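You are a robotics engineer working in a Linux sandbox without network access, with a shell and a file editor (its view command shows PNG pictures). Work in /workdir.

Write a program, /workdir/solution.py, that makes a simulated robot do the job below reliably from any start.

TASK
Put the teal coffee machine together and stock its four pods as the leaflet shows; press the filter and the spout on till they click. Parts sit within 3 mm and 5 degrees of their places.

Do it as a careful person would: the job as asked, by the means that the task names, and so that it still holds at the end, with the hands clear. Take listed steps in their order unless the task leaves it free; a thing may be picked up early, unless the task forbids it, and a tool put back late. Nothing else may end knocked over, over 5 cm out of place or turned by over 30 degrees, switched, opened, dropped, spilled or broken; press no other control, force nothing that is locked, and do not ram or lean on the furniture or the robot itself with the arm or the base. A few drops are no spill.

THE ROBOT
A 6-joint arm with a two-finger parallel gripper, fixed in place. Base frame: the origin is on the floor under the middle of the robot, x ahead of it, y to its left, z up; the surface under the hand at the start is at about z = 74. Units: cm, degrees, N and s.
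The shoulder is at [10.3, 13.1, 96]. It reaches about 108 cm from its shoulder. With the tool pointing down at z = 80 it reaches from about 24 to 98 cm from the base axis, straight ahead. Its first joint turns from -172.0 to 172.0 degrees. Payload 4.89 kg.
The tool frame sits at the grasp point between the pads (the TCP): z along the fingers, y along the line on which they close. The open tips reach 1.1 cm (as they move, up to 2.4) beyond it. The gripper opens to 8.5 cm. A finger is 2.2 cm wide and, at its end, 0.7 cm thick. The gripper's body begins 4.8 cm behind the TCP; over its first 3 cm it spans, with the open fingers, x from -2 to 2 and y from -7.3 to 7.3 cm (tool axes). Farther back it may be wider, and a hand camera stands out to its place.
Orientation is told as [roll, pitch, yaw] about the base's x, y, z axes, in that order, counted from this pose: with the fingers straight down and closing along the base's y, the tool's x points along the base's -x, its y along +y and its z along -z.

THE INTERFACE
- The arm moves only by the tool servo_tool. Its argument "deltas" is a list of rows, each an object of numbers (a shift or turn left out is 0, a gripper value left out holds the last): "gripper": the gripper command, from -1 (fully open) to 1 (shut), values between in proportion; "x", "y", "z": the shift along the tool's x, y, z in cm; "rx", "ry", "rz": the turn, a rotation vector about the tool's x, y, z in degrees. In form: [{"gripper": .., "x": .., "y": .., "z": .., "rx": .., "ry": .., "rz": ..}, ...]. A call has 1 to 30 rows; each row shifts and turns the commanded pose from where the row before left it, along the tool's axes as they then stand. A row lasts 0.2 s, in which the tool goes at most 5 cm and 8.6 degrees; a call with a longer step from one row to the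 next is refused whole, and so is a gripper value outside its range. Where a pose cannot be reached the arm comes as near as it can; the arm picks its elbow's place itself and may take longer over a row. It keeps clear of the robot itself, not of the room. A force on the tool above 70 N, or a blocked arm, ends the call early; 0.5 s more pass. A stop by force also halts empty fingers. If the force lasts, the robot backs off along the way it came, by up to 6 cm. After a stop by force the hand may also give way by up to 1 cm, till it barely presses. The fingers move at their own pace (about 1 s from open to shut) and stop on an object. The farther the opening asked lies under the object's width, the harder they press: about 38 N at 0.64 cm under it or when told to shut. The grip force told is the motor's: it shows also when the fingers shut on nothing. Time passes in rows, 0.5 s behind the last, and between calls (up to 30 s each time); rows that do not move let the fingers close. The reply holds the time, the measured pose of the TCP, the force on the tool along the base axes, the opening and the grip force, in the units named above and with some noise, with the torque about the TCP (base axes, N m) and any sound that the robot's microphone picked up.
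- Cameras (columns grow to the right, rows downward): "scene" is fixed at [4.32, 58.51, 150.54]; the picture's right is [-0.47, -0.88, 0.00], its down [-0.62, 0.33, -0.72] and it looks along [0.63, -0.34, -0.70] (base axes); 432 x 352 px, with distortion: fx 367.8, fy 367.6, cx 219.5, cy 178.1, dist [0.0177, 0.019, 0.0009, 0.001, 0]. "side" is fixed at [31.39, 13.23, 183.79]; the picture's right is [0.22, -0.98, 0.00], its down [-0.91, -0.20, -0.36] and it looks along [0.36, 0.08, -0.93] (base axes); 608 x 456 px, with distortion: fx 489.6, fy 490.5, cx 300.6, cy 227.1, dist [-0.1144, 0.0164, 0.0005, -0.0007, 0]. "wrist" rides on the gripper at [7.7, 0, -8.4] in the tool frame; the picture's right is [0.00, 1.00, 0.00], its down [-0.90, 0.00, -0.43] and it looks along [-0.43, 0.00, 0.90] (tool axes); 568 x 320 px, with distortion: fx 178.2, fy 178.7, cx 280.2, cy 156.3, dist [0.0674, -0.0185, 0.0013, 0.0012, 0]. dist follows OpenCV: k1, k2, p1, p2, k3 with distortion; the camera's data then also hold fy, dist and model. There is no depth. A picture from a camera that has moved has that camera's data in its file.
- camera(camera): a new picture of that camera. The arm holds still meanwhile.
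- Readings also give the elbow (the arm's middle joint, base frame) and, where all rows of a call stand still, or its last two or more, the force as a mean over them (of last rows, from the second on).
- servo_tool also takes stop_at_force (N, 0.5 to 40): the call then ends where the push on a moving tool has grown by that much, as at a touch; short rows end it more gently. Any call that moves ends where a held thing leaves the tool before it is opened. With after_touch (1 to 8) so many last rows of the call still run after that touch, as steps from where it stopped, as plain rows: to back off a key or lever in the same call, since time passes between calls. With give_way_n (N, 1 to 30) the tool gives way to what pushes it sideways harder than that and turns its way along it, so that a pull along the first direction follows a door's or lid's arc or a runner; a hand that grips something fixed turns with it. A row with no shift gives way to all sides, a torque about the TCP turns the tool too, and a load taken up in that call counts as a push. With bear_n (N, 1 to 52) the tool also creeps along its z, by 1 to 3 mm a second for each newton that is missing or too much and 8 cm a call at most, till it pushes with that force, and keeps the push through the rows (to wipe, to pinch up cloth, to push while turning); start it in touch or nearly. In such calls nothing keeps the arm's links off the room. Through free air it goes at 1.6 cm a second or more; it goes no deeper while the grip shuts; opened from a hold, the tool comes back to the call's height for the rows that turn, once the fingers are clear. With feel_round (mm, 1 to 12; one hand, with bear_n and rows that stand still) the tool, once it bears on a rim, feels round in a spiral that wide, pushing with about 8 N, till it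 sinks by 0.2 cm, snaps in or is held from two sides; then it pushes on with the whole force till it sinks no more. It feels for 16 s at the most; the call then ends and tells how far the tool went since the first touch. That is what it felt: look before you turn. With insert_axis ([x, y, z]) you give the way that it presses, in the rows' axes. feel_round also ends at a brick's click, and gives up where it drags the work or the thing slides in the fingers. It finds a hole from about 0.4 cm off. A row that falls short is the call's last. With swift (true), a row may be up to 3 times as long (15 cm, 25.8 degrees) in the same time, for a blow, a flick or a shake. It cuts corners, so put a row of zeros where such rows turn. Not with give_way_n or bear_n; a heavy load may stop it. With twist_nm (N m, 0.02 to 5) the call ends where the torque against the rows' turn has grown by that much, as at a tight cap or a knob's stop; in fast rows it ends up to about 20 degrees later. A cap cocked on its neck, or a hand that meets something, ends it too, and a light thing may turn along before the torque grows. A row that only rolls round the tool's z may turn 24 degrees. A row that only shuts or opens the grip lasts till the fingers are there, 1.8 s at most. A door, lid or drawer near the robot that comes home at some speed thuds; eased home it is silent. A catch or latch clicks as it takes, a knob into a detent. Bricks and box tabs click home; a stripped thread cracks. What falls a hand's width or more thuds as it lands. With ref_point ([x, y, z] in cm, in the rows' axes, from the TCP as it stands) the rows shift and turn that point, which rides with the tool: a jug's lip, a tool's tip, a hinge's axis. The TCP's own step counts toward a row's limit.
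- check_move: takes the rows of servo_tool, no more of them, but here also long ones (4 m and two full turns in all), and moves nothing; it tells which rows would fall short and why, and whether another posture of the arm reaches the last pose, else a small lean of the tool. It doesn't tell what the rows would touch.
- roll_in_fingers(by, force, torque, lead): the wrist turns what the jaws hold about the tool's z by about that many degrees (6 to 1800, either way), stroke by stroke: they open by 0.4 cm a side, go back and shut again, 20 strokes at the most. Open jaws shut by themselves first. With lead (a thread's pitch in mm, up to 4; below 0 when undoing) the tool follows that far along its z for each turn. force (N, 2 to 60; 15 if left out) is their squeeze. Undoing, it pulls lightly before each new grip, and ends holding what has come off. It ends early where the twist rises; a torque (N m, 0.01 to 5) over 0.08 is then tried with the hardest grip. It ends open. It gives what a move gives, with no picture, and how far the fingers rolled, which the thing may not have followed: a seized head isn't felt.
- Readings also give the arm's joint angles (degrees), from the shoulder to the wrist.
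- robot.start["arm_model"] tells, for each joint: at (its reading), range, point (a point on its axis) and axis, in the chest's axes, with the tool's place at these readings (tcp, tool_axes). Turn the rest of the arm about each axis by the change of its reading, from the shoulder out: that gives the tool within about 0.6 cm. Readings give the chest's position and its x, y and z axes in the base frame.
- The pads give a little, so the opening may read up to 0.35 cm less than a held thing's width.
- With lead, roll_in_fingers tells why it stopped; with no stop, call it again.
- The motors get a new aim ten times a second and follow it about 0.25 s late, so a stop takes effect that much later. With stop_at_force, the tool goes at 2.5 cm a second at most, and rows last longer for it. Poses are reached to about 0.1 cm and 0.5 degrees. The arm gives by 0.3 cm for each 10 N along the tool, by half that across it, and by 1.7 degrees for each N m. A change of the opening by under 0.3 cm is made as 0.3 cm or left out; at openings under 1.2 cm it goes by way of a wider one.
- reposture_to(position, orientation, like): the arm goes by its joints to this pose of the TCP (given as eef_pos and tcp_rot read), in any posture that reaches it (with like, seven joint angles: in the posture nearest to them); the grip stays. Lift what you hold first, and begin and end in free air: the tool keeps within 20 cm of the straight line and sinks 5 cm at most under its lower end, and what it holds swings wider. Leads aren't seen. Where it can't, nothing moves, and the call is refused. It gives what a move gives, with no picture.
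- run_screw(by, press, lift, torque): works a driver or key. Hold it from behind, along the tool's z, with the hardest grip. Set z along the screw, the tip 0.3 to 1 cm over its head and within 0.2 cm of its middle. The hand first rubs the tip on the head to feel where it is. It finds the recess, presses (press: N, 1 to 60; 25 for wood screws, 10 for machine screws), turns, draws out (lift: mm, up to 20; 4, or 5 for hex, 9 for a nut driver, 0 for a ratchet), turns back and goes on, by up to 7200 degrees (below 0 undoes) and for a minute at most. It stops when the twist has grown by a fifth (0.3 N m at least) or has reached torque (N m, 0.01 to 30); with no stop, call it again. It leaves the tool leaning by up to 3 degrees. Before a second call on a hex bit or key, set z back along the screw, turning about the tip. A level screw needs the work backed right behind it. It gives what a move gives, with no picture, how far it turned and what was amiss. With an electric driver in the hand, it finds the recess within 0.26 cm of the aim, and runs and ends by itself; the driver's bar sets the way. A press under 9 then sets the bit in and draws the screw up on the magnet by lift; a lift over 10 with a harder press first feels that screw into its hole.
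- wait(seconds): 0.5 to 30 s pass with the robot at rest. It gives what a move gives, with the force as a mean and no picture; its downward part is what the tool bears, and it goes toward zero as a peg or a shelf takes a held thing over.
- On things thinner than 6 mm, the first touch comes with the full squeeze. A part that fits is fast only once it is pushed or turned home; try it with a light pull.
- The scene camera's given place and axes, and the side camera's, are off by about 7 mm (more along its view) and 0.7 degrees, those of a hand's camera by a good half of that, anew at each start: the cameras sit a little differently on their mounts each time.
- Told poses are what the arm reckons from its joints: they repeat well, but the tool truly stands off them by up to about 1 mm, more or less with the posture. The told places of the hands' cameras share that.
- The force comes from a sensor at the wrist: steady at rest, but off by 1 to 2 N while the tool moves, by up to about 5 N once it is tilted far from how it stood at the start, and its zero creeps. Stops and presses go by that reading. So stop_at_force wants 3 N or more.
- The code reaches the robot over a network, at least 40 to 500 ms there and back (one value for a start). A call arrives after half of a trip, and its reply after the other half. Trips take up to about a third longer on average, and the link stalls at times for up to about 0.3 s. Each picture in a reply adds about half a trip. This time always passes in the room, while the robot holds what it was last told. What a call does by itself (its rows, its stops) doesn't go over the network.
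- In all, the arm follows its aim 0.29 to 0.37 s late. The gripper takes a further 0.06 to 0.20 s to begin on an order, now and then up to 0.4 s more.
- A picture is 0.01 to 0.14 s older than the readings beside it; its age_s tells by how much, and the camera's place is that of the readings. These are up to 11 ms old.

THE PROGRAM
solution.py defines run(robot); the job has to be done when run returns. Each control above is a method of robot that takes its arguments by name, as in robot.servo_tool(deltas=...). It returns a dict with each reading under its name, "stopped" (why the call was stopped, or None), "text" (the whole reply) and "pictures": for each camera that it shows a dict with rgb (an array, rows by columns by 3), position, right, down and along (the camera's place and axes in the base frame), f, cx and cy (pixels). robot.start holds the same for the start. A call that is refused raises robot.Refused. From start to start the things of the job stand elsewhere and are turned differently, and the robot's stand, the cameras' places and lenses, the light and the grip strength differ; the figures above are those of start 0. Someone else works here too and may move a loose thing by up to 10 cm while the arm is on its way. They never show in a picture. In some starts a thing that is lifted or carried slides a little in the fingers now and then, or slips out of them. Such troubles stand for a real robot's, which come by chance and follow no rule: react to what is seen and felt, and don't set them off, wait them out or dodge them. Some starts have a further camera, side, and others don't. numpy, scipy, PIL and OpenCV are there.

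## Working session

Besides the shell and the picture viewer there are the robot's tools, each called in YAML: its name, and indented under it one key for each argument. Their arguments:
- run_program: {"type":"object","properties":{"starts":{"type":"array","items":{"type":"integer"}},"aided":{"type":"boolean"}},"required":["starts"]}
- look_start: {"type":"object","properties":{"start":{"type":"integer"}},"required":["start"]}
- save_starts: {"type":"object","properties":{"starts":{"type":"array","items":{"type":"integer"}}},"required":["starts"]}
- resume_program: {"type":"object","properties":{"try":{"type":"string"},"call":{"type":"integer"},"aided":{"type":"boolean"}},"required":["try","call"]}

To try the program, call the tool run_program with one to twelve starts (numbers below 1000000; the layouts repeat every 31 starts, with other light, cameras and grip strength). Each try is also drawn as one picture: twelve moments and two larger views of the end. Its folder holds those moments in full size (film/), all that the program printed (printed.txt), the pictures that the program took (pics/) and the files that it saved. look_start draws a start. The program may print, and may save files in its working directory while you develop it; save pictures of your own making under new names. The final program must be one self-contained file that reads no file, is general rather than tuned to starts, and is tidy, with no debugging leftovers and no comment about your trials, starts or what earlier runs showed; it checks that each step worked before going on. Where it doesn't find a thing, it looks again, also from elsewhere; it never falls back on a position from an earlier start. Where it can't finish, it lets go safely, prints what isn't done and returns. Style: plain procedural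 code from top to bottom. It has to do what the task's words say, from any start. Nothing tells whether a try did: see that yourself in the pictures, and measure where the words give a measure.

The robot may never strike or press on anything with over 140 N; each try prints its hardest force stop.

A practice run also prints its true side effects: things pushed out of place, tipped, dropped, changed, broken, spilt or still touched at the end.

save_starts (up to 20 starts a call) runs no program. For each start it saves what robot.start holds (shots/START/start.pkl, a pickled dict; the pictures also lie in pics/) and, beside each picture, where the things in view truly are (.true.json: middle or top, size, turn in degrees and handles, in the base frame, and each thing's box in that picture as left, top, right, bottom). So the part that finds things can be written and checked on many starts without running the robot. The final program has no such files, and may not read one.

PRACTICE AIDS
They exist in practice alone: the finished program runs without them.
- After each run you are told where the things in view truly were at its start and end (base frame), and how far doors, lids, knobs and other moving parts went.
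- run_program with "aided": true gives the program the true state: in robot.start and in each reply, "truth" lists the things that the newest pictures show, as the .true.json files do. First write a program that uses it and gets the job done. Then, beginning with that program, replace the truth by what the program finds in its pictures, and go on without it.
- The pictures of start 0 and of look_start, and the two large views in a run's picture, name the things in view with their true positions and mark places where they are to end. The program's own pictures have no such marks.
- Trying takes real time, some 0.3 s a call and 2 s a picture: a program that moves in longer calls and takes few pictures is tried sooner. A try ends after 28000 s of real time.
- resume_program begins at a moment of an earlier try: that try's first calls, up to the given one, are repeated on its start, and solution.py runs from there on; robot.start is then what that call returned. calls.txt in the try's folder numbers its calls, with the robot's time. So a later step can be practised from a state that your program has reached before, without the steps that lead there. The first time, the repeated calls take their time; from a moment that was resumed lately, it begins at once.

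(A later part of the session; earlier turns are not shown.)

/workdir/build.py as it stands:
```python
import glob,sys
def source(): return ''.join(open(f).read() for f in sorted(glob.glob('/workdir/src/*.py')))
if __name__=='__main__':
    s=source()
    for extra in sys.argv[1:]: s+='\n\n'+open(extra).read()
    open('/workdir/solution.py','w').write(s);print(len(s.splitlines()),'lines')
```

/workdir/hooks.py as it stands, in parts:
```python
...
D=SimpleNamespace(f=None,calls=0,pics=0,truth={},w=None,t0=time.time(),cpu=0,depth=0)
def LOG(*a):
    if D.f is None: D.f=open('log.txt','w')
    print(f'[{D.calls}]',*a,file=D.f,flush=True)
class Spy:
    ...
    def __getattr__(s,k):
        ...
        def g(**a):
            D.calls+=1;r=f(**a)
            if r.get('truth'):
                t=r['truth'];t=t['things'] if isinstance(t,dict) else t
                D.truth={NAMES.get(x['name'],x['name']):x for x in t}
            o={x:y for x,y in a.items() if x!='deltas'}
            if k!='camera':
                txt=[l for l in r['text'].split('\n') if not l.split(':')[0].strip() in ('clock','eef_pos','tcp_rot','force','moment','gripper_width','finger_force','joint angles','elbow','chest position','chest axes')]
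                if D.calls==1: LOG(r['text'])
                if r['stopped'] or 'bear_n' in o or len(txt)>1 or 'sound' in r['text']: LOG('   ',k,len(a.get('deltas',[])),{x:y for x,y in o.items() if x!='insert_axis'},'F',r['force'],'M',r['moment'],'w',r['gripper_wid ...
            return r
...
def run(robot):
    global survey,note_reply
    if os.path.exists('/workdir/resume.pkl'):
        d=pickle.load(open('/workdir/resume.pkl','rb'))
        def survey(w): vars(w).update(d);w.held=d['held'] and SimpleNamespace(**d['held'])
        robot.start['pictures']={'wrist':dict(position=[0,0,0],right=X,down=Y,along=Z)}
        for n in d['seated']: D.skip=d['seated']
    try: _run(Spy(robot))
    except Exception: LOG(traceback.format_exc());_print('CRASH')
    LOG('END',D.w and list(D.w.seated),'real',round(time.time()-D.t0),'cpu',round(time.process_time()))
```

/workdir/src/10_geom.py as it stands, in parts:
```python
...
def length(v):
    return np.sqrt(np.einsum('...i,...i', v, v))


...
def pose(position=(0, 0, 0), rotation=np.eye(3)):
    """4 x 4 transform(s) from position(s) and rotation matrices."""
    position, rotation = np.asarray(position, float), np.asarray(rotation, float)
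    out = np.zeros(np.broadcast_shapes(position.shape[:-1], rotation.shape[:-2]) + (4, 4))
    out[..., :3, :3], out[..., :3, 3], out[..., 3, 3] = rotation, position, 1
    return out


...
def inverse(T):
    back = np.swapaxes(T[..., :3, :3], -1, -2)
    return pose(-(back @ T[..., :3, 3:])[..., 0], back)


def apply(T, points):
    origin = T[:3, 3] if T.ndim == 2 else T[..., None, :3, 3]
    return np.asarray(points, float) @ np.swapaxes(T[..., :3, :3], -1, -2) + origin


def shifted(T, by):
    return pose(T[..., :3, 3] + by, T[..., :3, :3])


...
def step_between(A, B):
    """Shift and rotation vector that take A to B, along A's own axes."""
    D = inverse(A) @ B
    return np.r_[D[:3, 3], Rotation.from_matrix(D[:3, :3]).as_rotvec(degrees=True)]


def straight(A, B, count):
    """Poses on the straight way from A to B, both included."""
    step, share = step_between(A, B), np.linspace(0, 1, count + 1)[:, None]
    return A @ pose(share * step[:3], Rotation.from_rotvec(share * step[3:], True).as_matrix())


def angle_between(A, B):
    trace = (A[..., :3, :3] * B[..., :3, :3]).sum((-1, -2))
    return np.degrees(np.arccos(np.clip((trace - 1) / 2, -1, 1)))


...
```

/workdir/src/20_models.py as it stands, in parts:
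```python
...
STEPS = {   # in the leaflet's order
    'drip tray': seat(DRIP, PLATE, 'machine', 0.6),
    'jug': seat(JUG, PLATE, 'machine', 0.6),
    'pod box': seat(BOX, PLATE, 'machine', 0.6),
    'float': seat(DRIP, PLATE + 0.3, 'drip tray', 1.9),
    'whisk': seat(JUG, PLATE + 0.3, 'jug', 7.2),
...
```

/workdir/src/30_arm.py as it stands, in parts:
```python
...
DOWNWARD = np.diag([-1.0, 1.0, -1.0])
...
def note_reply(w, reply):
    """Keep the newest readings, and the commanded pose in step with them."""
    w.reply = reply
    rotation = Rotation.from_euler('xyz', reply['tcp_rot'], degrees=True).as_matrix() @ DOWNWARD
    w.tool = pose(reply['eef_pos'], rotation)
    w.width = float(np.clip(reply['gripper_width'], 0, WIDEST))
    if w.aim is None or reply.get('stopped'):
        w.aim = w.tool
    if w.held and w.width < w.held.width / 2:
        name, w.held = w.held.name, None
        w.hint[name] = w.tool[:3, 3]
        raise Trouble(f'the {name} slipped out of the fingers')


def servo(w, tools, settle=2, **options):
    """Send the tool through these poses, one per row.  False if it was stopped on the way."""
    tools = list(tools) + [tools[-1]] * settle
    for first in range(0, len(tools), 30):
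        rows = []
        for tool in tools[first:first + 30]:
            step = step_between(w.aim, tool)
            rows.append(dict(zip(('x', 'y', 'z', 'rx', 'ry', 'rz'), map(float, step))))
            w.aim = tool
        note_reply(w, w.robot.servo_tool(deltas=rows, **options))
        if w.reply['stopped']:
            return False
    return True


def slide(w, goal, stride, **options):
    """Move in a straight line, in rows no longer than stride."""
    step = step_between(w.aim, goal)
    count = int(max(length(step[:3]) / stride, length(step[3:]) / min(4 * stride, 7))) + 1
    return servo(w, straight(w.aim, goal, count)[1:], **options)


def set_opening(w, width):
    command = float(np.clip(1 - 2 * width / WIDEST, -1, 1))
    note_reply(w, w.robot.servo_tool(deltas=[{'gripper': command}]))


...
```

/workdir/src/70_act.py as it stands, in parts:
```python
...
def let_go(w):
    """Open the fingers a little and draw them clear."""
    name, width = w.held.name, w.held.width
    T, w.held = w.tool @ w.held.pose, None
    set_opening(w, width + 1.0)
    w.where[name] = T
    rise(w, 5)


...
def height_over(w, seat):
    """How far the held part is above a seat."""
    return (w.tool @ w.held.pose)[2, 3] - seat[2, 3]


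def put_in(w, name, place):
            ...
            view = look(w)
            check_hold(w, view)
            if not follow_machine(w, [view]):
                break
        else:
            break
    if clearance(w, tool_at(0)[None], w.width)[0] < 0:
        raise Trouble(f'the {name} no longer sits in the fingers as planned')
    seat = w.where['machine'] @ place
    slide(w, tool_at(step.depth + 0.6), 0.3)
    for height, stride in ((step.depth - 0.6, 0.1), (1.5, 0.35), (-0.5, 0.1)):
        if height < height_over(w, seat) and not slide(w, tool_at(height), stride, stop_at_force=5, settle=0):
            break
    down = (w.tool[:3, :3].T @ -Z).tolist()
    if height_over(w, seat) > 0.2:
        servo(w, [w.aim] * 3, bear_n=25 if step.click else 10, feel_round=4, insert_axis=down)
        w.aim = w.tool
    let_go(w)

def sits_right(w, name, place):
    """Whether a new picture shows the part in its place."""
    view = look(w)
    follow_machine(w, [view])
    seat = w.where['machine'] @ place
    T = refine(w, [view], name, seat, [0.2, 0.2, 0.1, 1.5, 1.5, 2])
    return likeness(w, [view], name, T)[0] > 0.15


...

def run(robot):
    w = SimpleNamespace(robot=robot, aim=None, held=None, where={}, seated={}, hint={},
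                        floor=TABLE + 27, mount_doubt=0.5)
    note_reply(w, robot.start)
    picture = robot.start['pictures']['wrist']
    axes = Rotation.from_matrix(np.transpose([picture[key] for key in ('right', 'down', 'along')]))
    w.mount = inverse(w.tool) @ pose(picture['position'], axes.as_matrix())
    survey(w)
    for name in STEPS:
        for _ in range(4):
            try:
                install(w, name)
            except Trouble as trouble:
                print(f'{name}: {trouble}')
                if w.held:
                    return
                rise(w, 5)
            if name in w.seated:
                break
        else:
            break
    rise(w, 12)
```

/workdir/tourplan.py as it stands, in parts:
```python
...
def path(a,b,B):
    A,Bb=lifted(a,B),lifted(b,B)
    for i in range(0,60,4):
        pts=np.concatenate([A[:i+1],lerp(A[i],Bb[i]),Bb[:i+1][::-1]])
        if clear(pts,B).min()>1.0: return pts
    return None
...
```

```bash
cd /workdir && cut -c1-330 runs/010_start24/log.txt | head -70
```

```text
[1] clock: 5.1
eef_pos: [40.98, -32.03, 109.98]
tcp_rot: [0.1, -19.9, -37.9]
force: [1.4, 0.3, 0.0]
mean force: [1.06, -0.12, -0.2]
moment: [-0.07, 0.17, -0.08]
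gripper_width: 8.51
finger_force: 0.1
joint angles: [-63.4, -15.2, 0.0, 116.1, 118.9, 81.5, -24.2]
elbow: [1.6, 10.3, 137.0]
joints allow a turn about the tool's z of: [200.0, -150.0]
chest position: [0.0, 0.02, 95.99]
chest axes: [[1.0, 0.0, 0.0], [0.0, 1.0, 0.0], [0.0, 0.0, 1.0]]
[1]     servo_tool 22 {} F [1.4, 0.3, 0.0] M [-0.07, 0.17, -0.08] w 8.51 z 109.98 | mean force: [1.06, -0.12, -0.2] joints allow a turn about the tool's z of: [200.0, -150.0]
[3]     servo_tool 15 {} F [1.0, -0.2, -0.1] M [0.01, 0.1, 0.0] w 8.51 z 109.93 | mean force: [0.65, 0.08, -0.04] joints allow a turn about the tool's z of: [190.0, -150.0]
[5]     servo_tool 15 {} F [-0.3, -0.1, 1.1] M [-0.02, -0.01, 0.01] w 8.51 z 109.92 | mean force: [-0.1, -0.15, 0.93] joints allow a turn about the tool's z of: [180.0, -160.0]
[7]     servo_tool 21 {} F [0.0, 0.9, 1.5] M [-0.16, 0.03, 0.0] w 8.51 z 95.1 | mean force: [-0.27, 0.32, 1.2] joints allow a turn about the tool's z of: [270.0, -80.0]
[9]     servo_tool 22 {} F [-0.5, -0.3, 0.7] M [0.05, -0.08, 0.02] w 8.51 z 95.05 | mean force: [-0.1, -0.37, 0.47] joints allow a turn about the tool's z of: [160.0, -180.0]
[11]     servo_tool 21 {} F [-0.1, 0.0, 0.5] M [0.02, -0.03, 0.04] w 8.51 z 94.79 | mean force: [0.2, -0.09, 0.55] joints allow a turn about the tool's z of: [70.0, -270.0]
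[13]     servo_tool 21 {} F [0.8, -1.2, -0.6] M [0.11, 0.03, 0.01] w 8.51 z 98.29 | mean force: [0.83, -0.81, -0.61] joints allow a turn about the tool's z of: [160.0, -180.0]
[15]     servo_tool 19 {} F [-0.9, 0.1, 1.2] M [-0.06, -0.12, 0.0] w 8.51 z 94.16 | mean force: [-0.59, 0.14, 1.25] joints allow a turn about the tool's z of: [90.0, -250.0]
[17]     servo_tool 12 {} F [-0.6, -0.5, 1.7] M [0.0, -0.07, 0.02] w 8.51 z 94.02 | mean force: [-0.53, -0.41, 1.5] joints allow a turn about the tool's z of: [90.0, -250.0]
[19]     servo_tool 11 {} F [-0.3, 1.0, 2.1] M [-0.22, -0.01, 0.02] w 8.51 z 94.3 | mean force: [-0.36, 0.74, 2.1] joints allow a turn about the tool's z of: [80.0, -270.0]
[21]     servo_tool 11 {} F [-0.7, -0.2, 2.1] M [-0.04, -0.12, 0.02] w 8.51 z 94.46 | mean force: [-0.51, -0.17, 1.79] joints allow a turn about the tool's z of: [80.0, -270.0]
[23]     servo_tool 25 {} F [0.0, -0.8, 0.1] M [0.09, -0.01, 0.02] w 8.51 z 99.55 | mean force: [-0.1, -0.5, 0.11] joints allow a turn about the tool's z of: [80.0, -260.0]
[25]     servo_tool 9 {} F [-0.2, -0.4, 0.7] M [0.01, -0.02, 0.0] w 8.51 z 99.14 | mean force: [0.28, -0.34, 0.78] joints allow a turn about the tool's z of: [70.0, -270.0]
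[27]     servo_tool 10 {} F [0.5, 0.1, 0.5] M [-0.05, 0.07, -0.04] w 8.51 z 98.63 | mean force: [0.89, -0.13, 0.39] joints allow a turn about the tool's z of: [40.0, -300.0]
[29]     servo_tool 10 {} F [0.9, 0.1, 0.5] M [-0.02, 0.11, 0.01] w 8.51 z 93.21 | mean force: [0.8, 0.08, 0.47] joints allow a turn about the tool's z of: [40.0, -300.0]
[30] survey {'machine': 'err [-0.03  0.01 -0.02] yaw -0.4', 'leaflet': '', 'round lid': 'err [ 0.05  0.01 -0.09]'}
[30] ===== drip tray clock 67.7 real 72
[31]     servo_tool 29 {} F [-0.1, -0.1, 0.7] M [0.01, -0.03, 0.03] w 8.51 z 87.66 | mean force: [-0.11, 0.07, 0.75] joints allow a turn about the tool's z of: [50.0, -290.0]
[32]   confirm True [  0.56 569.95] moved [-0.06  0.01 -0.01] z 74.13 err [-0.04 -0.02 -0.27] yaw -0.3
[32]   plan cost 2.1 width 5.8 skew 0 tcp [ 0.   -1.52  3.46] pick tilt 7 put tilt 8
[33]     servo_tool 1 {} F [0.1, 0.1, 0.9] M [-0.02, 0.0, 0.04] w 7.63 z 87.66 | mean force: [-0.23, 0.05, 0.77] joints allow a turn about the tool's z of: [50.0, -290.0]
[34]     servo_tool 16 {} F [0.5, -1.2, 0.6] M [0.16, 0.06, 0.0] w 7.63 z 81.98 | mean force: [0.54, -0.78, 0.32] joints allow a turn about the tool's z of: [90.0, -250.0]
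[35]   confirm True [  0.59 650.02] moved [0.09 0.   0.14] z 74.27 err [ 0.05 -0.02 -0.13] yaw -0.4
[38]     servo_tool 1 {} F [1.4, -0.4, -0.4] M [0.04, 0.18, -0.03] w 5.81 z 77.66 | mean force: [1.1, -0.42, -0.16] joints allow a turn about the tool's z of: [90.0, -250.0]
[39]   picked w 5.81 held-plan [-0.06  0.06 -0.1   0.11 -0.77  0.  ] err [ 0.1  -0.05 -0.08] yaw -0.5
[40]     servo_tool 7 {} F [0.4, -0.4, -0.5] M [0.03, 0.04, -0.02] w 5.81 z 80.67 | mean force: [0.5, -0.35, -0.59] joints allow a turn about the tool's z of: [90.0, -250.0]
[41]     servo_tool 15 {} F [-0.1, -0.4, -1.2] M [0.03, -0.02, 0.0] w 5.81 z 96.23 | mean force: [0.11, -0.45, -0.78] joints allow a turn about the tool's z of: [100.0, -240.0]
[42]   hold [-0.   -0.01 -0.    0.02 -0.06  0.02] [  0.61 598.93] w 5.81 err [ 0.09 -0.1  -0.12] yaw -0.2
[42]   machine True [ 0.    0.01  0.02 -0.02  0.01  0.07] [   0.69 2309.57] err [-0.03 -0.01  0.  ] yaw -0.3
[43]     servo_tool 21 {} F [0.8, -0.1, -0.9] M [0.0, 0.1, -0.01] w 5.81 z 81.31 | mean force: [0.66, -0.17, -0.57] joints allow a turn about the tool's z of: [100.0, -240.0]
[44]   hold [ 0.01 -0.01 -0.01 -0.01 -0.09  0.08] [  0.51 599.64] w 5.81 err [ 0.08 -0.15 -0.13] yaw -0.3
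[44]   machine True [-0.06 -0.02 -0.01 -0.05  0.02 -0.04] [   0.68 2064.11] err [ 0.02  0.   -0.01] yaw -0.4
[45]     servo_tool 5 {} F [0.2, -0.1, -0.6] M [0.01, 0.02, -0.01] w 5.81 z 80.64 | mean force: [0.19, -0.43, -0.41] joints allow a turn about the tool's z of: [100.0, -240.0]
[46]     servo_tool 12 {'stop_at_force': 5} F [0.0, -1.2, -1.2] M [0.06, 0.11, -0.06] w 5.81 z 79.88 | joints allow a turn about the tool's z of: [100.0, -240.0] stopped in row 12: the force on the tool changed by as much as was asked; the commanded pose now lies on the row's line, as far along as the tool got
[47]     servo_tool 5 {'bear_n': 10, 'feel_round': 4} F [6.0, 3.5, 5.9] M [-0.01, -0.05, 1.4] w 5.83 z 79.36 | mean force: [-0.07, -0.97, 6.83] joints allow a turn about the tool's z of: [90.0, -250.0] the tool went since the first touch: [-0.09, -0.01, -0.07]
[47]   let go at [ 0.08  0.08 -0.17] tilt 0.6 F [6.0, 3.5, 5.9]
[48]     servo_tool 1 {} F [0.2, -0.2, 0.4] M [0.03, 0.02, 0.0] w 6.8 z 79.04 | mean force: [2.93, 1.4, 2.99] joints allow a turn about the tool's z of: [90.0, -250.0]
[49]     servo_tool 10 {} F [0.6, -0.5, -0.5] M [0.04, 0.07, -0.02] w 6.8 z 83.87 | mean force: [0.45, -0.33, -0.1] joints allow a turn about the tool's z of: [90.0, -250.0]
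[50]   machine True [ 0.05  0.02 -0.    0.04  0.05  0.13] [   0.65 2621.52] err [ 0.07 -0.01 -0.01] yaw -0.2
[50]   sits True TRUE off seat [0.09 0.03 0.01]
[50] ===== jug clock 130.0 real 149
[51]     servo_tool 15 {} F [-0.8, -0.2, 1.5] M [-0.03, -0.08, 0.01] w 6.8 z 89.47 | mean force: [-0.66, -0.2, 1.45] joints allow a turn about the tool's z of: [100.0, -240.0]
[52]   confirm True [  0.58 369.57] moved [-0.04 -0.02 -0.01] z 74.26 err [-0.    0.05 -0.09]
[52]   plan cost 1.1 width 5.8 skew 0 tcp [ 0.   -0.6   6.88] pick tilt 0 put tilt 0
[53]     servo_tool 1 {} F [-0.8, -0.1, 1.4] M [-0.03, -0.09, 0.0] w 7.59 z 89.47 | mean force: [-0.76, -0.15, 1.49] joints allow a turn about the tool's z of: [100.0, -240.0]
[54]     servo_tool 11 {} F [-0.2, -0.6, 0.2] M [0.08, -0.04, 0.02] w 7.59 z 85.24 | mean force: [-0.29, -0.7, 0.27] joints allow a turn about the tool's z of: [120.0, -220.0]
[55]   confirm True [  0.61 486.65] moved [ 0.02 -0.01  0.01] z 74.27 err [ 0.01  0.05 -0.08]
[56] PRINT jug: the fingers met something on their way to the jug
[57]     servo_tool 10 {} F [-0.7, -0.1, -0.7] M [0.0, -0.1, 0.0] w 7.59 z 89.07 | mean force: [-0.7, 0.0, -0.42] joints allow a turn about the tool's z of: [120.0, -220.0]
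[57] ===== jug clock 142.9 real 161
[58]     servo_tool 4 {} F [0.2, -1.1, -0.3] M [0.13, 0.04, 0.02] w 7.59 z 90.23 | mean force: [0.07, -0.67, 0.02] joints allow a turn about the tool's z of: [120.0, -220.0]
[59]   confirm True [  0.54 368.87] moved [-0.02  0.01  0.  ] z 74.27 err [-0.    0.05 -0.08]
[59]   plan cost 1.1 width 5.8 skew 0 tcp [ 0.   -0.6   6.88] pick tilt 0 put tilt 0
[60]     servo_tool 1 {} F [-0.2, -1.2, -0.3] M [0.16, -0.03, 0.01] w 7.59 z 90.22 | mean force: [-0.02, -0.73, -0.04] joints allow a turn about the tool's z of: [120.0, -220.0]
[61]     servo_tool 6 {} F [0.3, -0.7, 0.8] M [0.1, 0.03, 0.02] w 7.59 z 85.28 | mean force: [0.37, -0.62, 0.45] joints allow a turn about the tool's z of: [120.0, -220.0]
[62]   confirm True [  0.62 484.11] moved [ 0.02 -0.01 -0.  ] z 74.27 err [ 0.01  0.04 -0.08]
[63] PRINT jug: the fingers met something on their way to the jug
```

```bash
cd /workdir && python3 - <<'E'
s=open('src/30_arm.py').read()
s=s.replace("""    \"\"\"Keep the newest readings, and the commanded pose in step with them.\"\"\"""","""    \"\"\"Keep the newest readings, and notice if the held part is gone.\"\"\"""")
s=s.replace("""    if w.aim is None or reply.get('stopped'):
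        w.aim = w.tool
""","")
a=s.index("def servo");b=s.index("def slide")
s=s[:a]+'''def servo(w, tools, settle=2, **options):
    """Send the tool through these poses, one per row.  False if it was stopped on the way.

    w.aim follows the commanded pose, which the arm meets only to about a millimetre."""
    tools = list(tools) + [tools[-1]] * settle
    for first in range(0, len(tools), 30):
        way = [w.aim] + tools[first:first + 30]
        rows = [dict(zip(('x', 'y', 'z', 'rx', 'ry', 'rz'), step_between(a, b).tolist()))
                for a, b in zip(way, way[1:])]
        reply = w.robot.servo_tool(deltas=rows, **options)
        w.aim = way[-1]
        if reply['stopped']:
            fine = np.concatenate([straight(a, b, 20) for a, b in zip(way, way[1:])])
            w.aim = fine[length(fine[:, :3, 3] - reply['eef_pos']).argmin()]
        note_reply(w, reply)
        if reply['stopped']:
            break
    if length(w.tool[:3, 3] - w.aim[:3, 3]) > 0.18 or angle_between(w.tool, w.aim) > 0.8:
        w.aim = w.tool
    return not reply['stopped']


'''+s[b:]
open('src/30_arm.py','w').write(s)
s=open('src/70_act.py').read()
s=s.replace("""    note_reply(w, robot.start)
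""","""    note_reply(w, robot.start)
    w.aim = w.tool
""").replace("robot=robot, aim=None, held","robot=robot, held")
a=s.index("    seat = w.where['machine'] @ place\n    slide");b=s.index("def sits_right")
s=s[:a]+'''    lower_in(w, step, w.where['machine'] @ place)
    let_go(w)


def lower_in(w, step, seat):
    """Lower the held part till it touches; where that is short of its seat, work it in."""
    def tool_at(height):
        return shifted(seat @ inverse(w.held.pose), height * Z)

    slide(w, tool_at(step.depth + 0.6), 0.3)
    for height, stride in ((step.depth - 0.8, 0.1), (1.5, 0.35), (-0.5, 0.1)):
        if height < height_over(w, seat) and not slide(w, tool_at(height), stride, stop_at_force=5, settle=0):
            break
    down = (w.tool[:3, :3].T @ -Z).tolist()
    if height_over(w, seat) > 0.15:
        slide(w, tool_at(-0.9), 0.1, stop_at_force=25 if step.click else 12, settle=0)
    if height_over(w, seat) > 0.2:
        servo(w, [w.aim] * 3, bear_n=25 if step.click else 10, feel_round=4, insert_axis=down)


'''+s[b:]
s=s.replace("""    set_opening(w, width + 1.0)
    w.where[name] = T
""","""    set_opening(w, width + 1.0)
    w.where[name], w.aim = T, w.tool
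""")
open('src/70_act.py','w').write(s)
s=open('hooks.py').read()
s=s.replace("'chest position','chest axes')]","'chest position','chest axes','mean force',\"joints allow a turn about the tool's z of\")]\n                txt=[l.replace('the force on the tool changed by as much as was asked','FORCE').split('; the commanded')[0] for l in txt]")
s=s.replace("                if D.calls==1: LOG(r['text'])\n","")
s=s.replace("if r['stopped'] or 'bear_n' in o or len(txt)>1 or 'sound' in r['text']: LOG('   ',k,len(a.get('deltas',[])),{x:y for x,y in o.items() if x!='insert_axis'},'F',r['force'],'M',r['moment'],'w',r['gripper_width'],'z',r['eef_pos'][2],","h=''\n                if D.w and D.w.held:\n                    T=pose(r['eef_pos'],Rotation.from_euler('xyz',r['tcp_rot'],degrees=True).as_matrix()@DOWNWARD)@D.w.held.pose\n                    h=apply(inverse(D.w.where['machine']@STEPS[D.w.held.name].place),T[:3,3])\n                if r['stopped'] or 'bear_n' in o or txt: LOG('   ',len(a.get('deltas',[])),*[f'{x[:7]}={y}' for x,y in o.items() if x!='insert_axis'],'F',r['force'],'M',r['moment'],'w',r['gripper_width'],'at',h,")
s=s.replace("def run(robot):\n    global survey,note_reply\n","""def run(robot):
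    global survey,note_reply
    if os.path.exists('/workdir/subset.txt'):
        sets=[l.strip().split(',') for l in open('/workdir/subset.txt') if l.strip()]
        keep=sets[int(os.getcwd().split('start')[-1])//31%len(sets)]
        _inst=install
        def only(w,n):
            if n in keep: _inst(w,n)
            else: w.seated[n]=inverse(w.where['machine'])@w.where[n]
        globals()['install']=only
""")
open('hooks.py','w').write(s)
E
cat > subset.txt <<'E'
drip tray,float,cup grid
jug,whisk,round lid
tank,filter,tank lid
brew unit,hood,spout
pod box,box lid,red pod,green pod
E
python3 - <<'E'
s=open('/workdir/hooks.py').read()
a=s.index("        _inst=install");b=s.index("    if os.path.exists('/workdir/resume.pkl')")
s=s[:a]+"""        _sv=survey
        def survey(w):
            _sv(w)
            for n in list(STEPS):
                if n not in keep: del STEPS[n]
"""+s[b:]
open('/workdir/hooks.py','w').write(s)
E
python3 build.py hooks.py && python3 -c "import solution"
```

```text
1527 lines
```

run_program:
  starts: [24,55,86,117,148]
  aided: true

```text
start 24: the program ran to its end; ended at 494 s after 194 calls; force stops 0; side effects: none; picture: runs/011_start24/film.png
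truly, at the start (base frame, cm): teal coffee machine middle [63.1, -11.7, 82.5], turned 180.0 degrees; drip tray middle [55.1, 18.0, 75.5], turned -157.0 degrees; red float middle [47.7, 23.4, 75.4], turned -174.0 degrees; cup grid middle [54.5, 30.0, 75.2], turned -90.0 degrees; grey pod box middle [74.5, 30.5, 78.4], turned -90.0 degrees; grey box lid middle [74.5, 22.0, 75.5], turned -90.0 degrees; frother jug middle [64.5, 30.5, 78.1], turned -90.0 degrees; frother whisk middle [62.9, 20.7, 77.5], turned -168.0 degrees; round frother lid middle [75.0, 13.7, 75.6], turned -90.0 degrees; clear water tank middle [73.8, -45.4, 81.4], turned -146.0 degrees; black tank lid middle [63.7, -48.1, 75.6], turned -8.0 degrees; brew unit middle [74.5, -31.5, 77.7], turned -90.0 degrees; teal machine hood middle [62.3, -34.0, 76.9], turned -90.0 degrees; gold coffee pod middle [52.7, -43.0, 75.8], turned -90.0 degrees; purple coffee pod middle [51.5, -32.8, 75.8], turned 17.0 degrees; green coffee pod middle [52.7, -49.1, 75.8], turned -90.0 degrees
truly, at the end (base frame, cm): teal coffee machine middle [63.1, -11.7, 82.5], turned 180.0 degrees; drip tray middle [53.1, -4.8, 77.3], turned 180.0 degrees; red float middle [53.2, -4.9, 78.0], turned 80.0 degrees; cup grid middle [53.1, -4.8, 78.6], turned 180.0 degrees; grey pod box middle [74.5, 30.5, 78.4], turned -90.0 degrees; grey box lid middle [74.5, 22.0, 75.5], turned -90.0 degrees; frother jug middle [64.5, 30.5, 78.1], turned -90.0 degrees; frother whisk middle [62.9, 20.7, 77.5], turned -168.0 degrees; round frother lid middle [75.0, 13.7, 75.6], turned -90.0 degrees; clear water tank middle [73.8, -45.4, 81.4], turned -146.0 degrees; black tank lid middle [63.7, -48.1, 75.6], turned -8.0 degrees; brew unit middle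 [74.5, -31.5, 77.7], turned -90.0 degrees; teal machine hood middle [62.3, -34.0, 76.9], turned -90.0 degrees; gold coffee pod middle [52.7, -43.0, 75.8], turned -90.0 degrees; purple coffee pod middle [51.5, -32.8, 75.8], turned 17.0 degrees; green coffee pod middle [52.7, -49.1, 75.8], turned -90.0 degrees
float: the fingers did not close on the float

start 55: the program ran to its end; ended at 279 s after 107 calls; force stops 0; side effects: none; picture: runs/011_start55/film.png
truly, at the start (base frame, cm): teal coffee machine middle [63.1, -11.7, 82.5], turned 180.0 degrees; drip tray middle [55.1, 18.0, 75.5], turned -157.0 degrees; red float middle [47.7, 23.4, 75.4], turned -174.0 degrees; cup grid middle [54.5, 30.0, 75.2], turned -90.0 degrees; grey pod box middle [74.5, 30.5, 78.4], turned -90.0 degrees; grey box lid middle [74.5, 22.0, 75.5], turned -90.0 degrees; frother jug middle [64.5, 30.5, 78.1], turned -90.0 degrees; frother whisk middle [62.9, 20.7, 77.5], turned -168.0 degrees; round frother lid middle [75.0, 13.7, 75.6], turned -90.0 degrees; clear water tank middle [73.8, -45.4, 81.4], turned -146.0 degrees; black tank lid middle [63.7, -48.0, 75.6], turned -8.0 degrees; brew unit middle [74.5, -31.5, 77.7], turned -90.0 degrees; teal machine hood middle [62.3, -34.0, 76.9], turned -90.0 degrees; gold coffee pod middle [52.7, -43.0, 75.8], turned -90.0 degrees; purple coffee pod middle [51.5, -32.8, 75.8], turned 18.0 degrees; green coffee pod middle [52.7, -49.1, 75.8], turned -90.0 degrees
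truly, at the end (base frame, cm): teal coffee machine middle [63.1, -11.7, 82.5], turned 180.0 degrees; drip tray middle [55.1, 18.0, 75.5], turned -157.0 degrees; red float middle [47.7, 23.4, 75.4], turned -174.0 degrees; cup grid middle [54.5, 30.0, 75.2], turned -90.0 degrees; grey pod box middle [74.5, 30.5, 78.4], turned -90.0 degrees; grey box lid middle [74.5, 22.0, 75.5], turned -90.0 degrees; frother jug middle [62.6, -5.5, 79.9], turned -108.0 degrees; frother whisk middle [62.6, -5.5, 79.7], turned 170.0 degrees; round frother lid middle [62.7, -5.5, 84.3], turned 0.0 degrees; clear water tank middle [73.8, -45.4, 81.4], turned -146.0 degrees; black tank lid middle [63.7, -48.0, 75.6], turned -8.0 degrees; brew unit middle [74.5, -31.5, 77.7], turned -90.0 degrees; teal machine hood middle [62.3, -34.0, 76.9], turned -90.0 degrees; gold coffee pod middle [52.7, -43.0, 75.8], turned -90.0 degrees; purple coffee pod middle [51.5, -32.8, 75.8], turned 18.0 degrees; green coffee pod middle [52.7, -49.1, 75.8], turned -90.0 degrees
whisk: the whisk is no longer where it was

start 86: the program ran to its end; ended at 198 s after 95 calls; force stops 0; side effects: none; picture: runs/011_start86/film.png
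truly, at the start (base frame, cm): teal coffee machine middle [63.1, -11.7, 82.5], turned 180.0 degrees; drip tray middle [55.1, 18.0, 75.5], turned -157.0 degrees; red float middle [47.7, 23.4, 75.4], turned -174.0 degrees; cup grid middle [54.5, 30.0, 75.2], turned -90.0 degrees; grey pod box middle [74.5, 30.5, 78.4], turned -90.0 degrees; grey box lid middle [74.5, 22.0, 75.5], turned -90.0 degrees; frother jug middle [64.5, 30.5, 78.1], turned -90.0 degrees; frother whisk middle [62.9, 20.7, 77.5], turned -168.0 degrees; round frother lid middle [75.0, 13.7, 75.6], turned -90.0 degrees; clear water tank middle [73.8, -45.4, 81.4], turned -146.0 degrees; black tank lid middle [63.7, -48.0, 75.6], turned -8.0 degrees; brew unit middle [74.5, -31.5, 77.7], turned -90.0 degrees; teal machine hood middle [62.3, -34.0, 76.9], turned -90.0 degrees; gold coffee pod middle [52.7, -43.0, 75.8], turned -90.0 degrees; purple coffee pod middle [51.5, -32.8, 75.8], turned 18.0 degrees; green coffee pod middle [52.7, -49.1, 75.8], turned -90.0 degrees
truly, at the end (base frame, cm): teal coffee machine middle [63.1, -11.7, 82.5], turned 180.0 degrees; drip tray middle [55.1, 18.0, 75.5], turned -157.0 degrees; red float middle [47.7, 23.4, 75.4], turned -174.0 degrees; cup grid middle [54.5, 30.0, 75.2], turned -90.0 degrees; grey pod box middle [74.5, 30.5, 78.4], turned -90.0 degrees; grey box lid middle [74.5, 22.0, 75.5], turned -90.0 degrees; frother jug middle [64.5, 30.5, 78.1], turned -90.0 degrees; frother whisk middle [62.9, 20.7, 77.5], turned -168.0 degrees; round frother lid middle [75.0, 13.7, 75.6], turned -90.0 degrees; clear water tank middle [63.5, -17.7, 83.2], turned -180.0 degrees; black tank lid middle [63.5, -17.7, 90.7], turned 0.0 degrees; brew unit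 middle [74.5, -31.5, 77.7], turned -90.0 degrees; teal machine hood middle [62.3, -34.0, 76.9], turned -90.0 degrees; gold coffee pod middle [52.7, -43.0, 75.8], turned -90.0 degrees; purple coffee pod middle [51.5, -32.8, 75.8], turned 18.0 degrees; green coffee pod middle [52.7, -49.1, 75.8], turned -90.0 degrees

start 117: the program ran to its end; ended at 466 s after 177 calls; force stops 0; side effects: none; picture: runs/011_start117/film.png
truly, at the start (base frame, cm): teal coffee machine middle [63.1, -11.7, 82.5], turned 180.0 degrees; drip tray middle [55.1, 18.0, 75.5], turned -157.0 degrees; red float middle [47.7, 23.4, 75.4], turned -174.0 degrees; cup grid middle [54.5, 30.0, 75.2], turned -90.0 degrees; grey pod box middle [74.5, 30.5, 78.4], turned -90.0 degrees; grey box lid middle [74.5, 22.0, 75.5], turned -90.0 degrees; frother jug middle [64.5, 30.5, 78.1], turned -90.0 degrees; frother whisk middle [62.9, 20.7, 77.5], turned -168.0 degrees; round frother lid middle [75.0, 13.7, 75.6], turned -90.0 degrees; clear water tank middle [73.8, -45.4, 81.4], turned -146.0 degrees; black tank lid middle [63.7, -48.0, 75.6], turned -8.0 degrees; brew unit middle [74.5, -31.5, 77.7], turned -90.0 degrees; teal machine hood middle [62.3, -34.0, 76.9], turned -90.0 degrees; gold coffee pod middle [52.7, -43.0, 75.8], turned -90.0 degrees; purple coffee pod middle [51.5, -32.8, 75.8], turned 18.0 degrees; green coffee pod middle [52.7, -49.1, 75.8], turned -90.0 degrees
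truly, at the end (base frame, cm): teal coffee machine middle [63.1, -11.7, 82.5], turned 180.0 degrees; drip tray middle [55.1, 18.0, 75.5], turned -157.0 degrees; red float middle [47.7, 23.4, 75.4], turned -174.0 degrees; cup grid middle [54.5, 30.0, 75.2], turned -90.0 degrees; grey pod box middle [74.5, 30.5, 78.4], turned -90.0 degrees; grey box lid middle [74.5, 22.0, 75.5], turned -90.0 degrees; frother jug middle [64.5, 30.5, 78.1], turned -90.0 degrees; frother whisk middle [62.9, 20.7, 77.5], turned -168.0 degrees; round frother lid middle [75.0, 13.7, 75.6], turned -90.0 degrees; clear water tank middle [73.8, -45.4, 81.4], turned -146.0 degrees; black tank lid middle [63.7, -48.0, 75.6], turned -8.0 degrees; brew unit middle [53.1, -17.6, 89.8], turned 180.0 degrees; teal machine hood middle [53.0, -17.7, 92.7], turned 180.0 degrees; gold coffee pod middle [52.7, -43.0, 75.8], turned -90.0 degrees; purple coffee pod middle [51.5, -32.8, 75.8], turned 18.0 degrees; green coffee pod middle [52.7, -49.1, 75.8], turned -90.0 degrees

start 148: the program ran to its end; ended at 264 s after 125 calls; force stops 0; side effects: none; picture: runs/011_start148/film.png
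truly, at the start (base frame, cm): teal coffee machine middle [63.1, -11.7, 82.5], turned 180.0 degrees; drip tray middle [55.1, 18.0, 75.5], turned -157.0 degrees; red float middle [47.7, 23.4, 75.4], turned -174.0 degrees; cup grid middle [54.5, 30.0, 75.2], turned -90.0 degrees; grey pod box middle [74.5, 30.5, 78.4], turned -90.0 degrees; grey box lid middle [74.5, 22.0, 75.5], turned -90.0 degrees; frother jug middle [64.5, 30.5, 78.1], turned -90.0 degrees; frother whisk middle [62.9, 20.7, 77.5], turned -168.0 degrees; round frother lid middle [75.0, 13.7, 75.6], turned -90.0 degrees; clear water tank middle [73.8, -45.4, 81.4], turned -146.0 degrees; black tank lid middle [63.7, -48.0, 75.6], turned -8.0 degrees; brew unit middle [74.5, -31.5, 77.7], turned -90.0 degrees; teal machine hood middle [62.3, -34.0, 76.9], turned -90.0 degrees; gold coffee pod middle [52.7, -43.0, 75.8], turned -90.0 degrees; purple coffee pod middle [51.5, -32.8, 75.8], turned 18.0 degrees; green coffee pod middle [52.7, -49.1, 75.8], turned -90.0 degrees
truly, at the end (base frame, cm): teal coffee machine middle [63.1, -11.7, 82.5], turned 180.0 degrees; drip tray middle [55.1, 18.0, 75.5], turned -157.0 degrees; red float middle [47.7, 23.4, 75.4], turned -174.0 degrees; cup grid middle [54.5, 30.0, 75.2], turned -90.0 degrees; grey pod box middle [73.2, -17.9, 80.2], turned 180.0 degrees; grey box lid middle [73.1, -17.9, 84.7], turned -180.0 degrees; frother jug middle [64.5, 30.5, 78.1], turned -90.0 degrees; frother whisk middle [62.9, 20.7, 77.5], turned -168.0 degrees; round frother lid middle [75.0, 13.7, 75.6], turned -90.0 degrees; clear water tank middle [73.8, -45.4, 81.4], turned -146.0 degrees; black tank lid middle [63.7, -48.0, 75.6], turned -8.0 degrees; brew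 unit middle [74.5, -31.5, 77.7], turned -90.0 degrees; teal machine hood middle [62.3, -34.0, 76.9], turned -90.0 degrees; gold coffee pod middle [52.7, -43.0, 75.8], turned -90.0 degrees; purple coffee pod middle [51.5, -32.8, 75.8], turned 18.0 degrees; green coffee pod middle [74.9, -3.3, 77.6], turned -48.0 degrees
green pod: the green pod is no longer where it was
```

```bash
cd /workdir && ls && cat subset.txt && ls runs | tail -20 && wc -l src/*.py hooks.py && cat hooks.py
```

```text
P30.pkl
__pycache__
ba.py
build.py
cal12.pkl
cal12b.pkl
cal12c.pkl
cal3.pkl
cal30.pkl
dev.py
devgeom.py
devlib.py
dimfit.py
e1.py
e10.py
e11.py
e12.py
e13.py
e14.py
e15.py
e16.py
e2.py
e3.py
e4.py
e5.py
e6.py
e7.py
e8.py
e9.py
f1.py
f2.py
f3.py
f4.py
f5.py
given.pkl
hooks.py
kin.py
leaf.py
leaflets.pkl
mach30.pkl
mont.py
ortho.py
pics
runs
shapefit.py
shots
solution.py
spout30.pkl
src
start0
subset.txt
t_look.py
tour3.pkl
tour30.pkl
tourplan.py
util.py
v
vv.py
drip tray,float,cup grid
jug,whisk,round lid
tank,filter,tank lid
brew unit,hood,spout
pod box,box lid,red pod,green pod
008_start0
008_start6
009_start0
009_start1
009_start10
009_start11
009_start2
009_start3
009_start4
009_start5
009_start6
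009_start7
009_start8
009_start9
010_start24
011_start117
011_start148
011_start24
011_start55
011_start86
   21 src/00_head.py
  168 src/10_geom.py
  123 src/20_models.py
  255 src/30_arm.py
   99 src/40_camera.py
  225 src/50_vision.py
  144 src/55_find.py
  149 src/60_plan.py
  252 src/70_act.py
   89 hooks.py
 1525 total
# ---- dev hooks
import os,sys,time,pickle,traceback
np.set_printoptions(suppress=True,linewidth=220,precision=2)
NAMES={'teal coffee machine':'machine','drip tray':'drip tray','red float':'float','cup grid':'cup grid','grey pod box':'pod box','grey box lid':'box lid','frother jug':'jug','frother whisk':'whisk','round frother lid':'round lid','clear water tank':'tank','black tank lid':'tank lid','brew unit':'brew unit','teal machine hood':'hood','gold coffee pod':'gold pod','purple coffee pod':'purple pod','green coffee pod':'green pod'}
D=SimpleNamespace(f=None,calls=0,pics=0,truth={},w=None,t0=time.time(),cpu=0,depth=0)
def LOG(*a):
    if D.f is None: D.f=open('log.txt','w')
    print(f'[{D.calls}]',*a,file=D.f,flush=True)
class Spy:
    def __init__(s,r): s.r=r;s.start=r.start;s.Refused=r.Refused
    def __getattr__(s,k):
        f=getattr(s.r,k)
        def g(**a):
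            D.calls+=1;r=f(**a)
            if r.get('truth'):
                t=r['truth'];t=t['things'] if isinstance(t,dict) else t
                D.truth={NAMES.get(x['name'],x['name']):x for x in t}
            o={x:y for x,y in a.items() if x!='deltas'}
            if k!='camera':
                txt=[l for l in r['text'].split('\n') if not l.split(':')[0].strip() in ('clock','eef_pos','tcp_rot','force','moment','gripper_width','finger_force','joint angles','elbow','chest position','chest axes','mean force',"joints allow a turn about the tool's z of")]
                txt=[l.replace('the force on the tool changed by as much as was asked','FORCE').split('; the commanded')[0] for l in txt]
                h=''
                if D.w and D.w.held:
                    T=pose(r['eef_pos'],Rotation.from_euler('xyz',r['tcp_rot'],degrees=True).as_matrix()@DOWNWARD)@D.w.held.pose
                    h=apply(inverse(D.w.where['machine']@STEPS[D.w.held.name].place),T[:3,3])
                if r['stopped'] or 'bear_n' in o or txt: LOG('   ',len(a.get('deltas',[])),*[f'{x[:7]}={y}' for x,y in o.items() if x!='insert_axis'],'F',r['force'],'M',r['moment'],'w',r['gripper_width'],'at',h,'|',' '.join(txt)[:400])
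            return r
        return g
def terr(name,T):
    t=D.truth.get(name)
    if not t or tilt_of(T)>20: return ''
    c=apply(T,MODELS[name].centre)
    y=(np.degrees(np.arctan2(T[1,0],T[0,0]))-t['yaw']+90)%180-90
    return f"err {c-t['centre']}"+(f' yaw {y:.1f}' if MODELS[name].turns<3 else '')
_look=look
def look(w):
    v=_look(w);v.id=D.calls;D.w=w
    d=dict(vars(v));d['image']=cv2.imencode('.png',v.image.clip(0,255).round().astype(np.uint8))[1];d['free']=cv2.imencode('.png',v.free.astype(np.uint8))[1]
    pickle.dump((d,w.mount,dict(w.where),dict(w.seated),w.width),open(f'view{v.id:03d}.pkl','wb'));return v
def wrap(n,after=None,before=None):
    f=globals()[n]
    def g(*a,**k):
        s=before(*a,**k) if before else None
        r=f(*a,**k)
        if after: after(r,s,*a,**k)
        return r
    globals()[n]=g
def snap(w,name):
    d={k:v for k,v in vars(w).items() if k not in ('robot','reply')};d['held']=w.held and vars(w.held)
    pickle.dump(d,open(f'state{D.calls:03d}.pkl','wb'));LOG('=====',name,'clock',w.reply['clock'],'real',round(time.time()-D.t0))
wrap('install',before=snap)
wrap('survey',lambda r,s,w:LOG('survey',{n:terr(n,T) for n,T in list(w.where.items())[:3]}))
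wrap('search',lambda r,s,w,n,*a,**k:LOG('  search ->',n,bool(r),w.where.get(n,np.eye(4))[:3,3],'tilt',tilt_of(w.where.get(n,np.eye(4))).round(),r and np.round(likeness(w,r,n,w.where[n]),2)),lambda w,n,near,**k:LOG('  search',n,near,k))
wrap('confirm',lambda r,s,w,n,v:LOG('  confirm',r,np.round(likeness(w,v[-1:],n,w.where[n]),2),'moved',w.where[n][:3,3]-s[:3,3],'z',w.where[n][2,3].round(2),terr(n,w.where[n])),lambda w,n,v:w.where[n])
wrap('study',lambda r,s,w,n:LOG('  study',np.round(likeness(w,r,n,w.where[n]),2),'dark',round(darkness(w,r,n,w.where[n]),2),'up',w.where[n][2,:],'turned',angle_between(s,w.where[n]).round()),lambda w,n:w.where[n])
wrap('plan_move',lambda p,s,w,n,*a:LOG('  plan',p and f'cost {p.cost:.1f} width {p.group.width} skew {p.group.skew} tcp {p.grasp[:3,3]} pick tilt {180-tilt_of(p.pick):.0f} put tilt {180-tilt_of(p.target@p.grasp):.0f}'))
wrap('pick_up',lambda r,s,w,n,p,v:LOG('  picked w',w.width,'held-plan',step_between(np.eye(4),w.held.pose@p.grasp),terr(n,w.tool@w.held.pose)))
wrap('check_hold',lambda r,s,w,v:LOG('  hold',step_between(np.eye(4),w.held.pose@inverse(s)),np.round(likeness(w,[v],w.held.name,v.tool@w.held.pose),2),'w',w.width,terr(w.held.name,w.tool@w.held.pose)),lambda w,v:w.held.pose)
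wrap('follow_machine',lambda r,s,w,v:LOG('  machine',r,step_between(s,w.where['machine']),np.round(likeness(w,v[-1:],'machine',w.where['machine']),2),terr('machine',w.where['machine'])),lambda w,v:w.where['machine'])
def _lg(w):
    e=step_between(w.where['machine']@STEPS[w.held.name].place,w.tool@w.held.pose);LOG('  let go at',e[:3],'tilt',tilt_of(w.tool@w.held.pose).round(1),'F',w.reply['force'])
wrap('let_go',before=_lg)
def _sr(r,s,w,n,place):
    t,m=D.truth.get(n),D.truth.get('machine');e=''
    if t: e=apply(inverse(w.where['machine']@STEPS[n].place),t['centre'])-MODELS[n].centre
    LOG('  sits',r,'TRUE off seat',e)
wrap('sits_right',_sr)
_run=run;_survey=survey;_print=print
def print(*a,**k):
    _print(*a,**k)
    if not k: LOG('PRINT',*a)
def run(robot):
    global survey,note_reply
    if os.path.exists('/workdir/subset.txt'):
        sets=[l.strip().split(',') for l in open('/workdir/subset.txt') if l.strip()]
        keep=sets[int(os.getcwd().split('start')[-1])//31%len(sets)]
        _sv=survey
        def survey(w):
            _sv(w)
            for n in list(STEPS):
                if n not in keep: del STEPS[n]
    if os.path.exists('/workdir/resume.pkl'):
        d=pickle.load(open('/workdir/resume.pkl','rb'))
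        def survey(w): vars(w).update(d);w.held=d['held'] and SimpleNamespace(**d['held'])
        robot.start['pictures']={'wrist':dict(position=[0,0,0],right=X,down=Y,along=Z)}
        for n in d['seated']: D.skip=d['seated']
    try: _run(Spy(robot))
    except Exception: LOG(traceback.format_exc());_print('CRASH')
    LOG('END',D.w and list(D.w.seated),'real',round(time.time()-D.t0),'cpu',round(time.process_time()))
```

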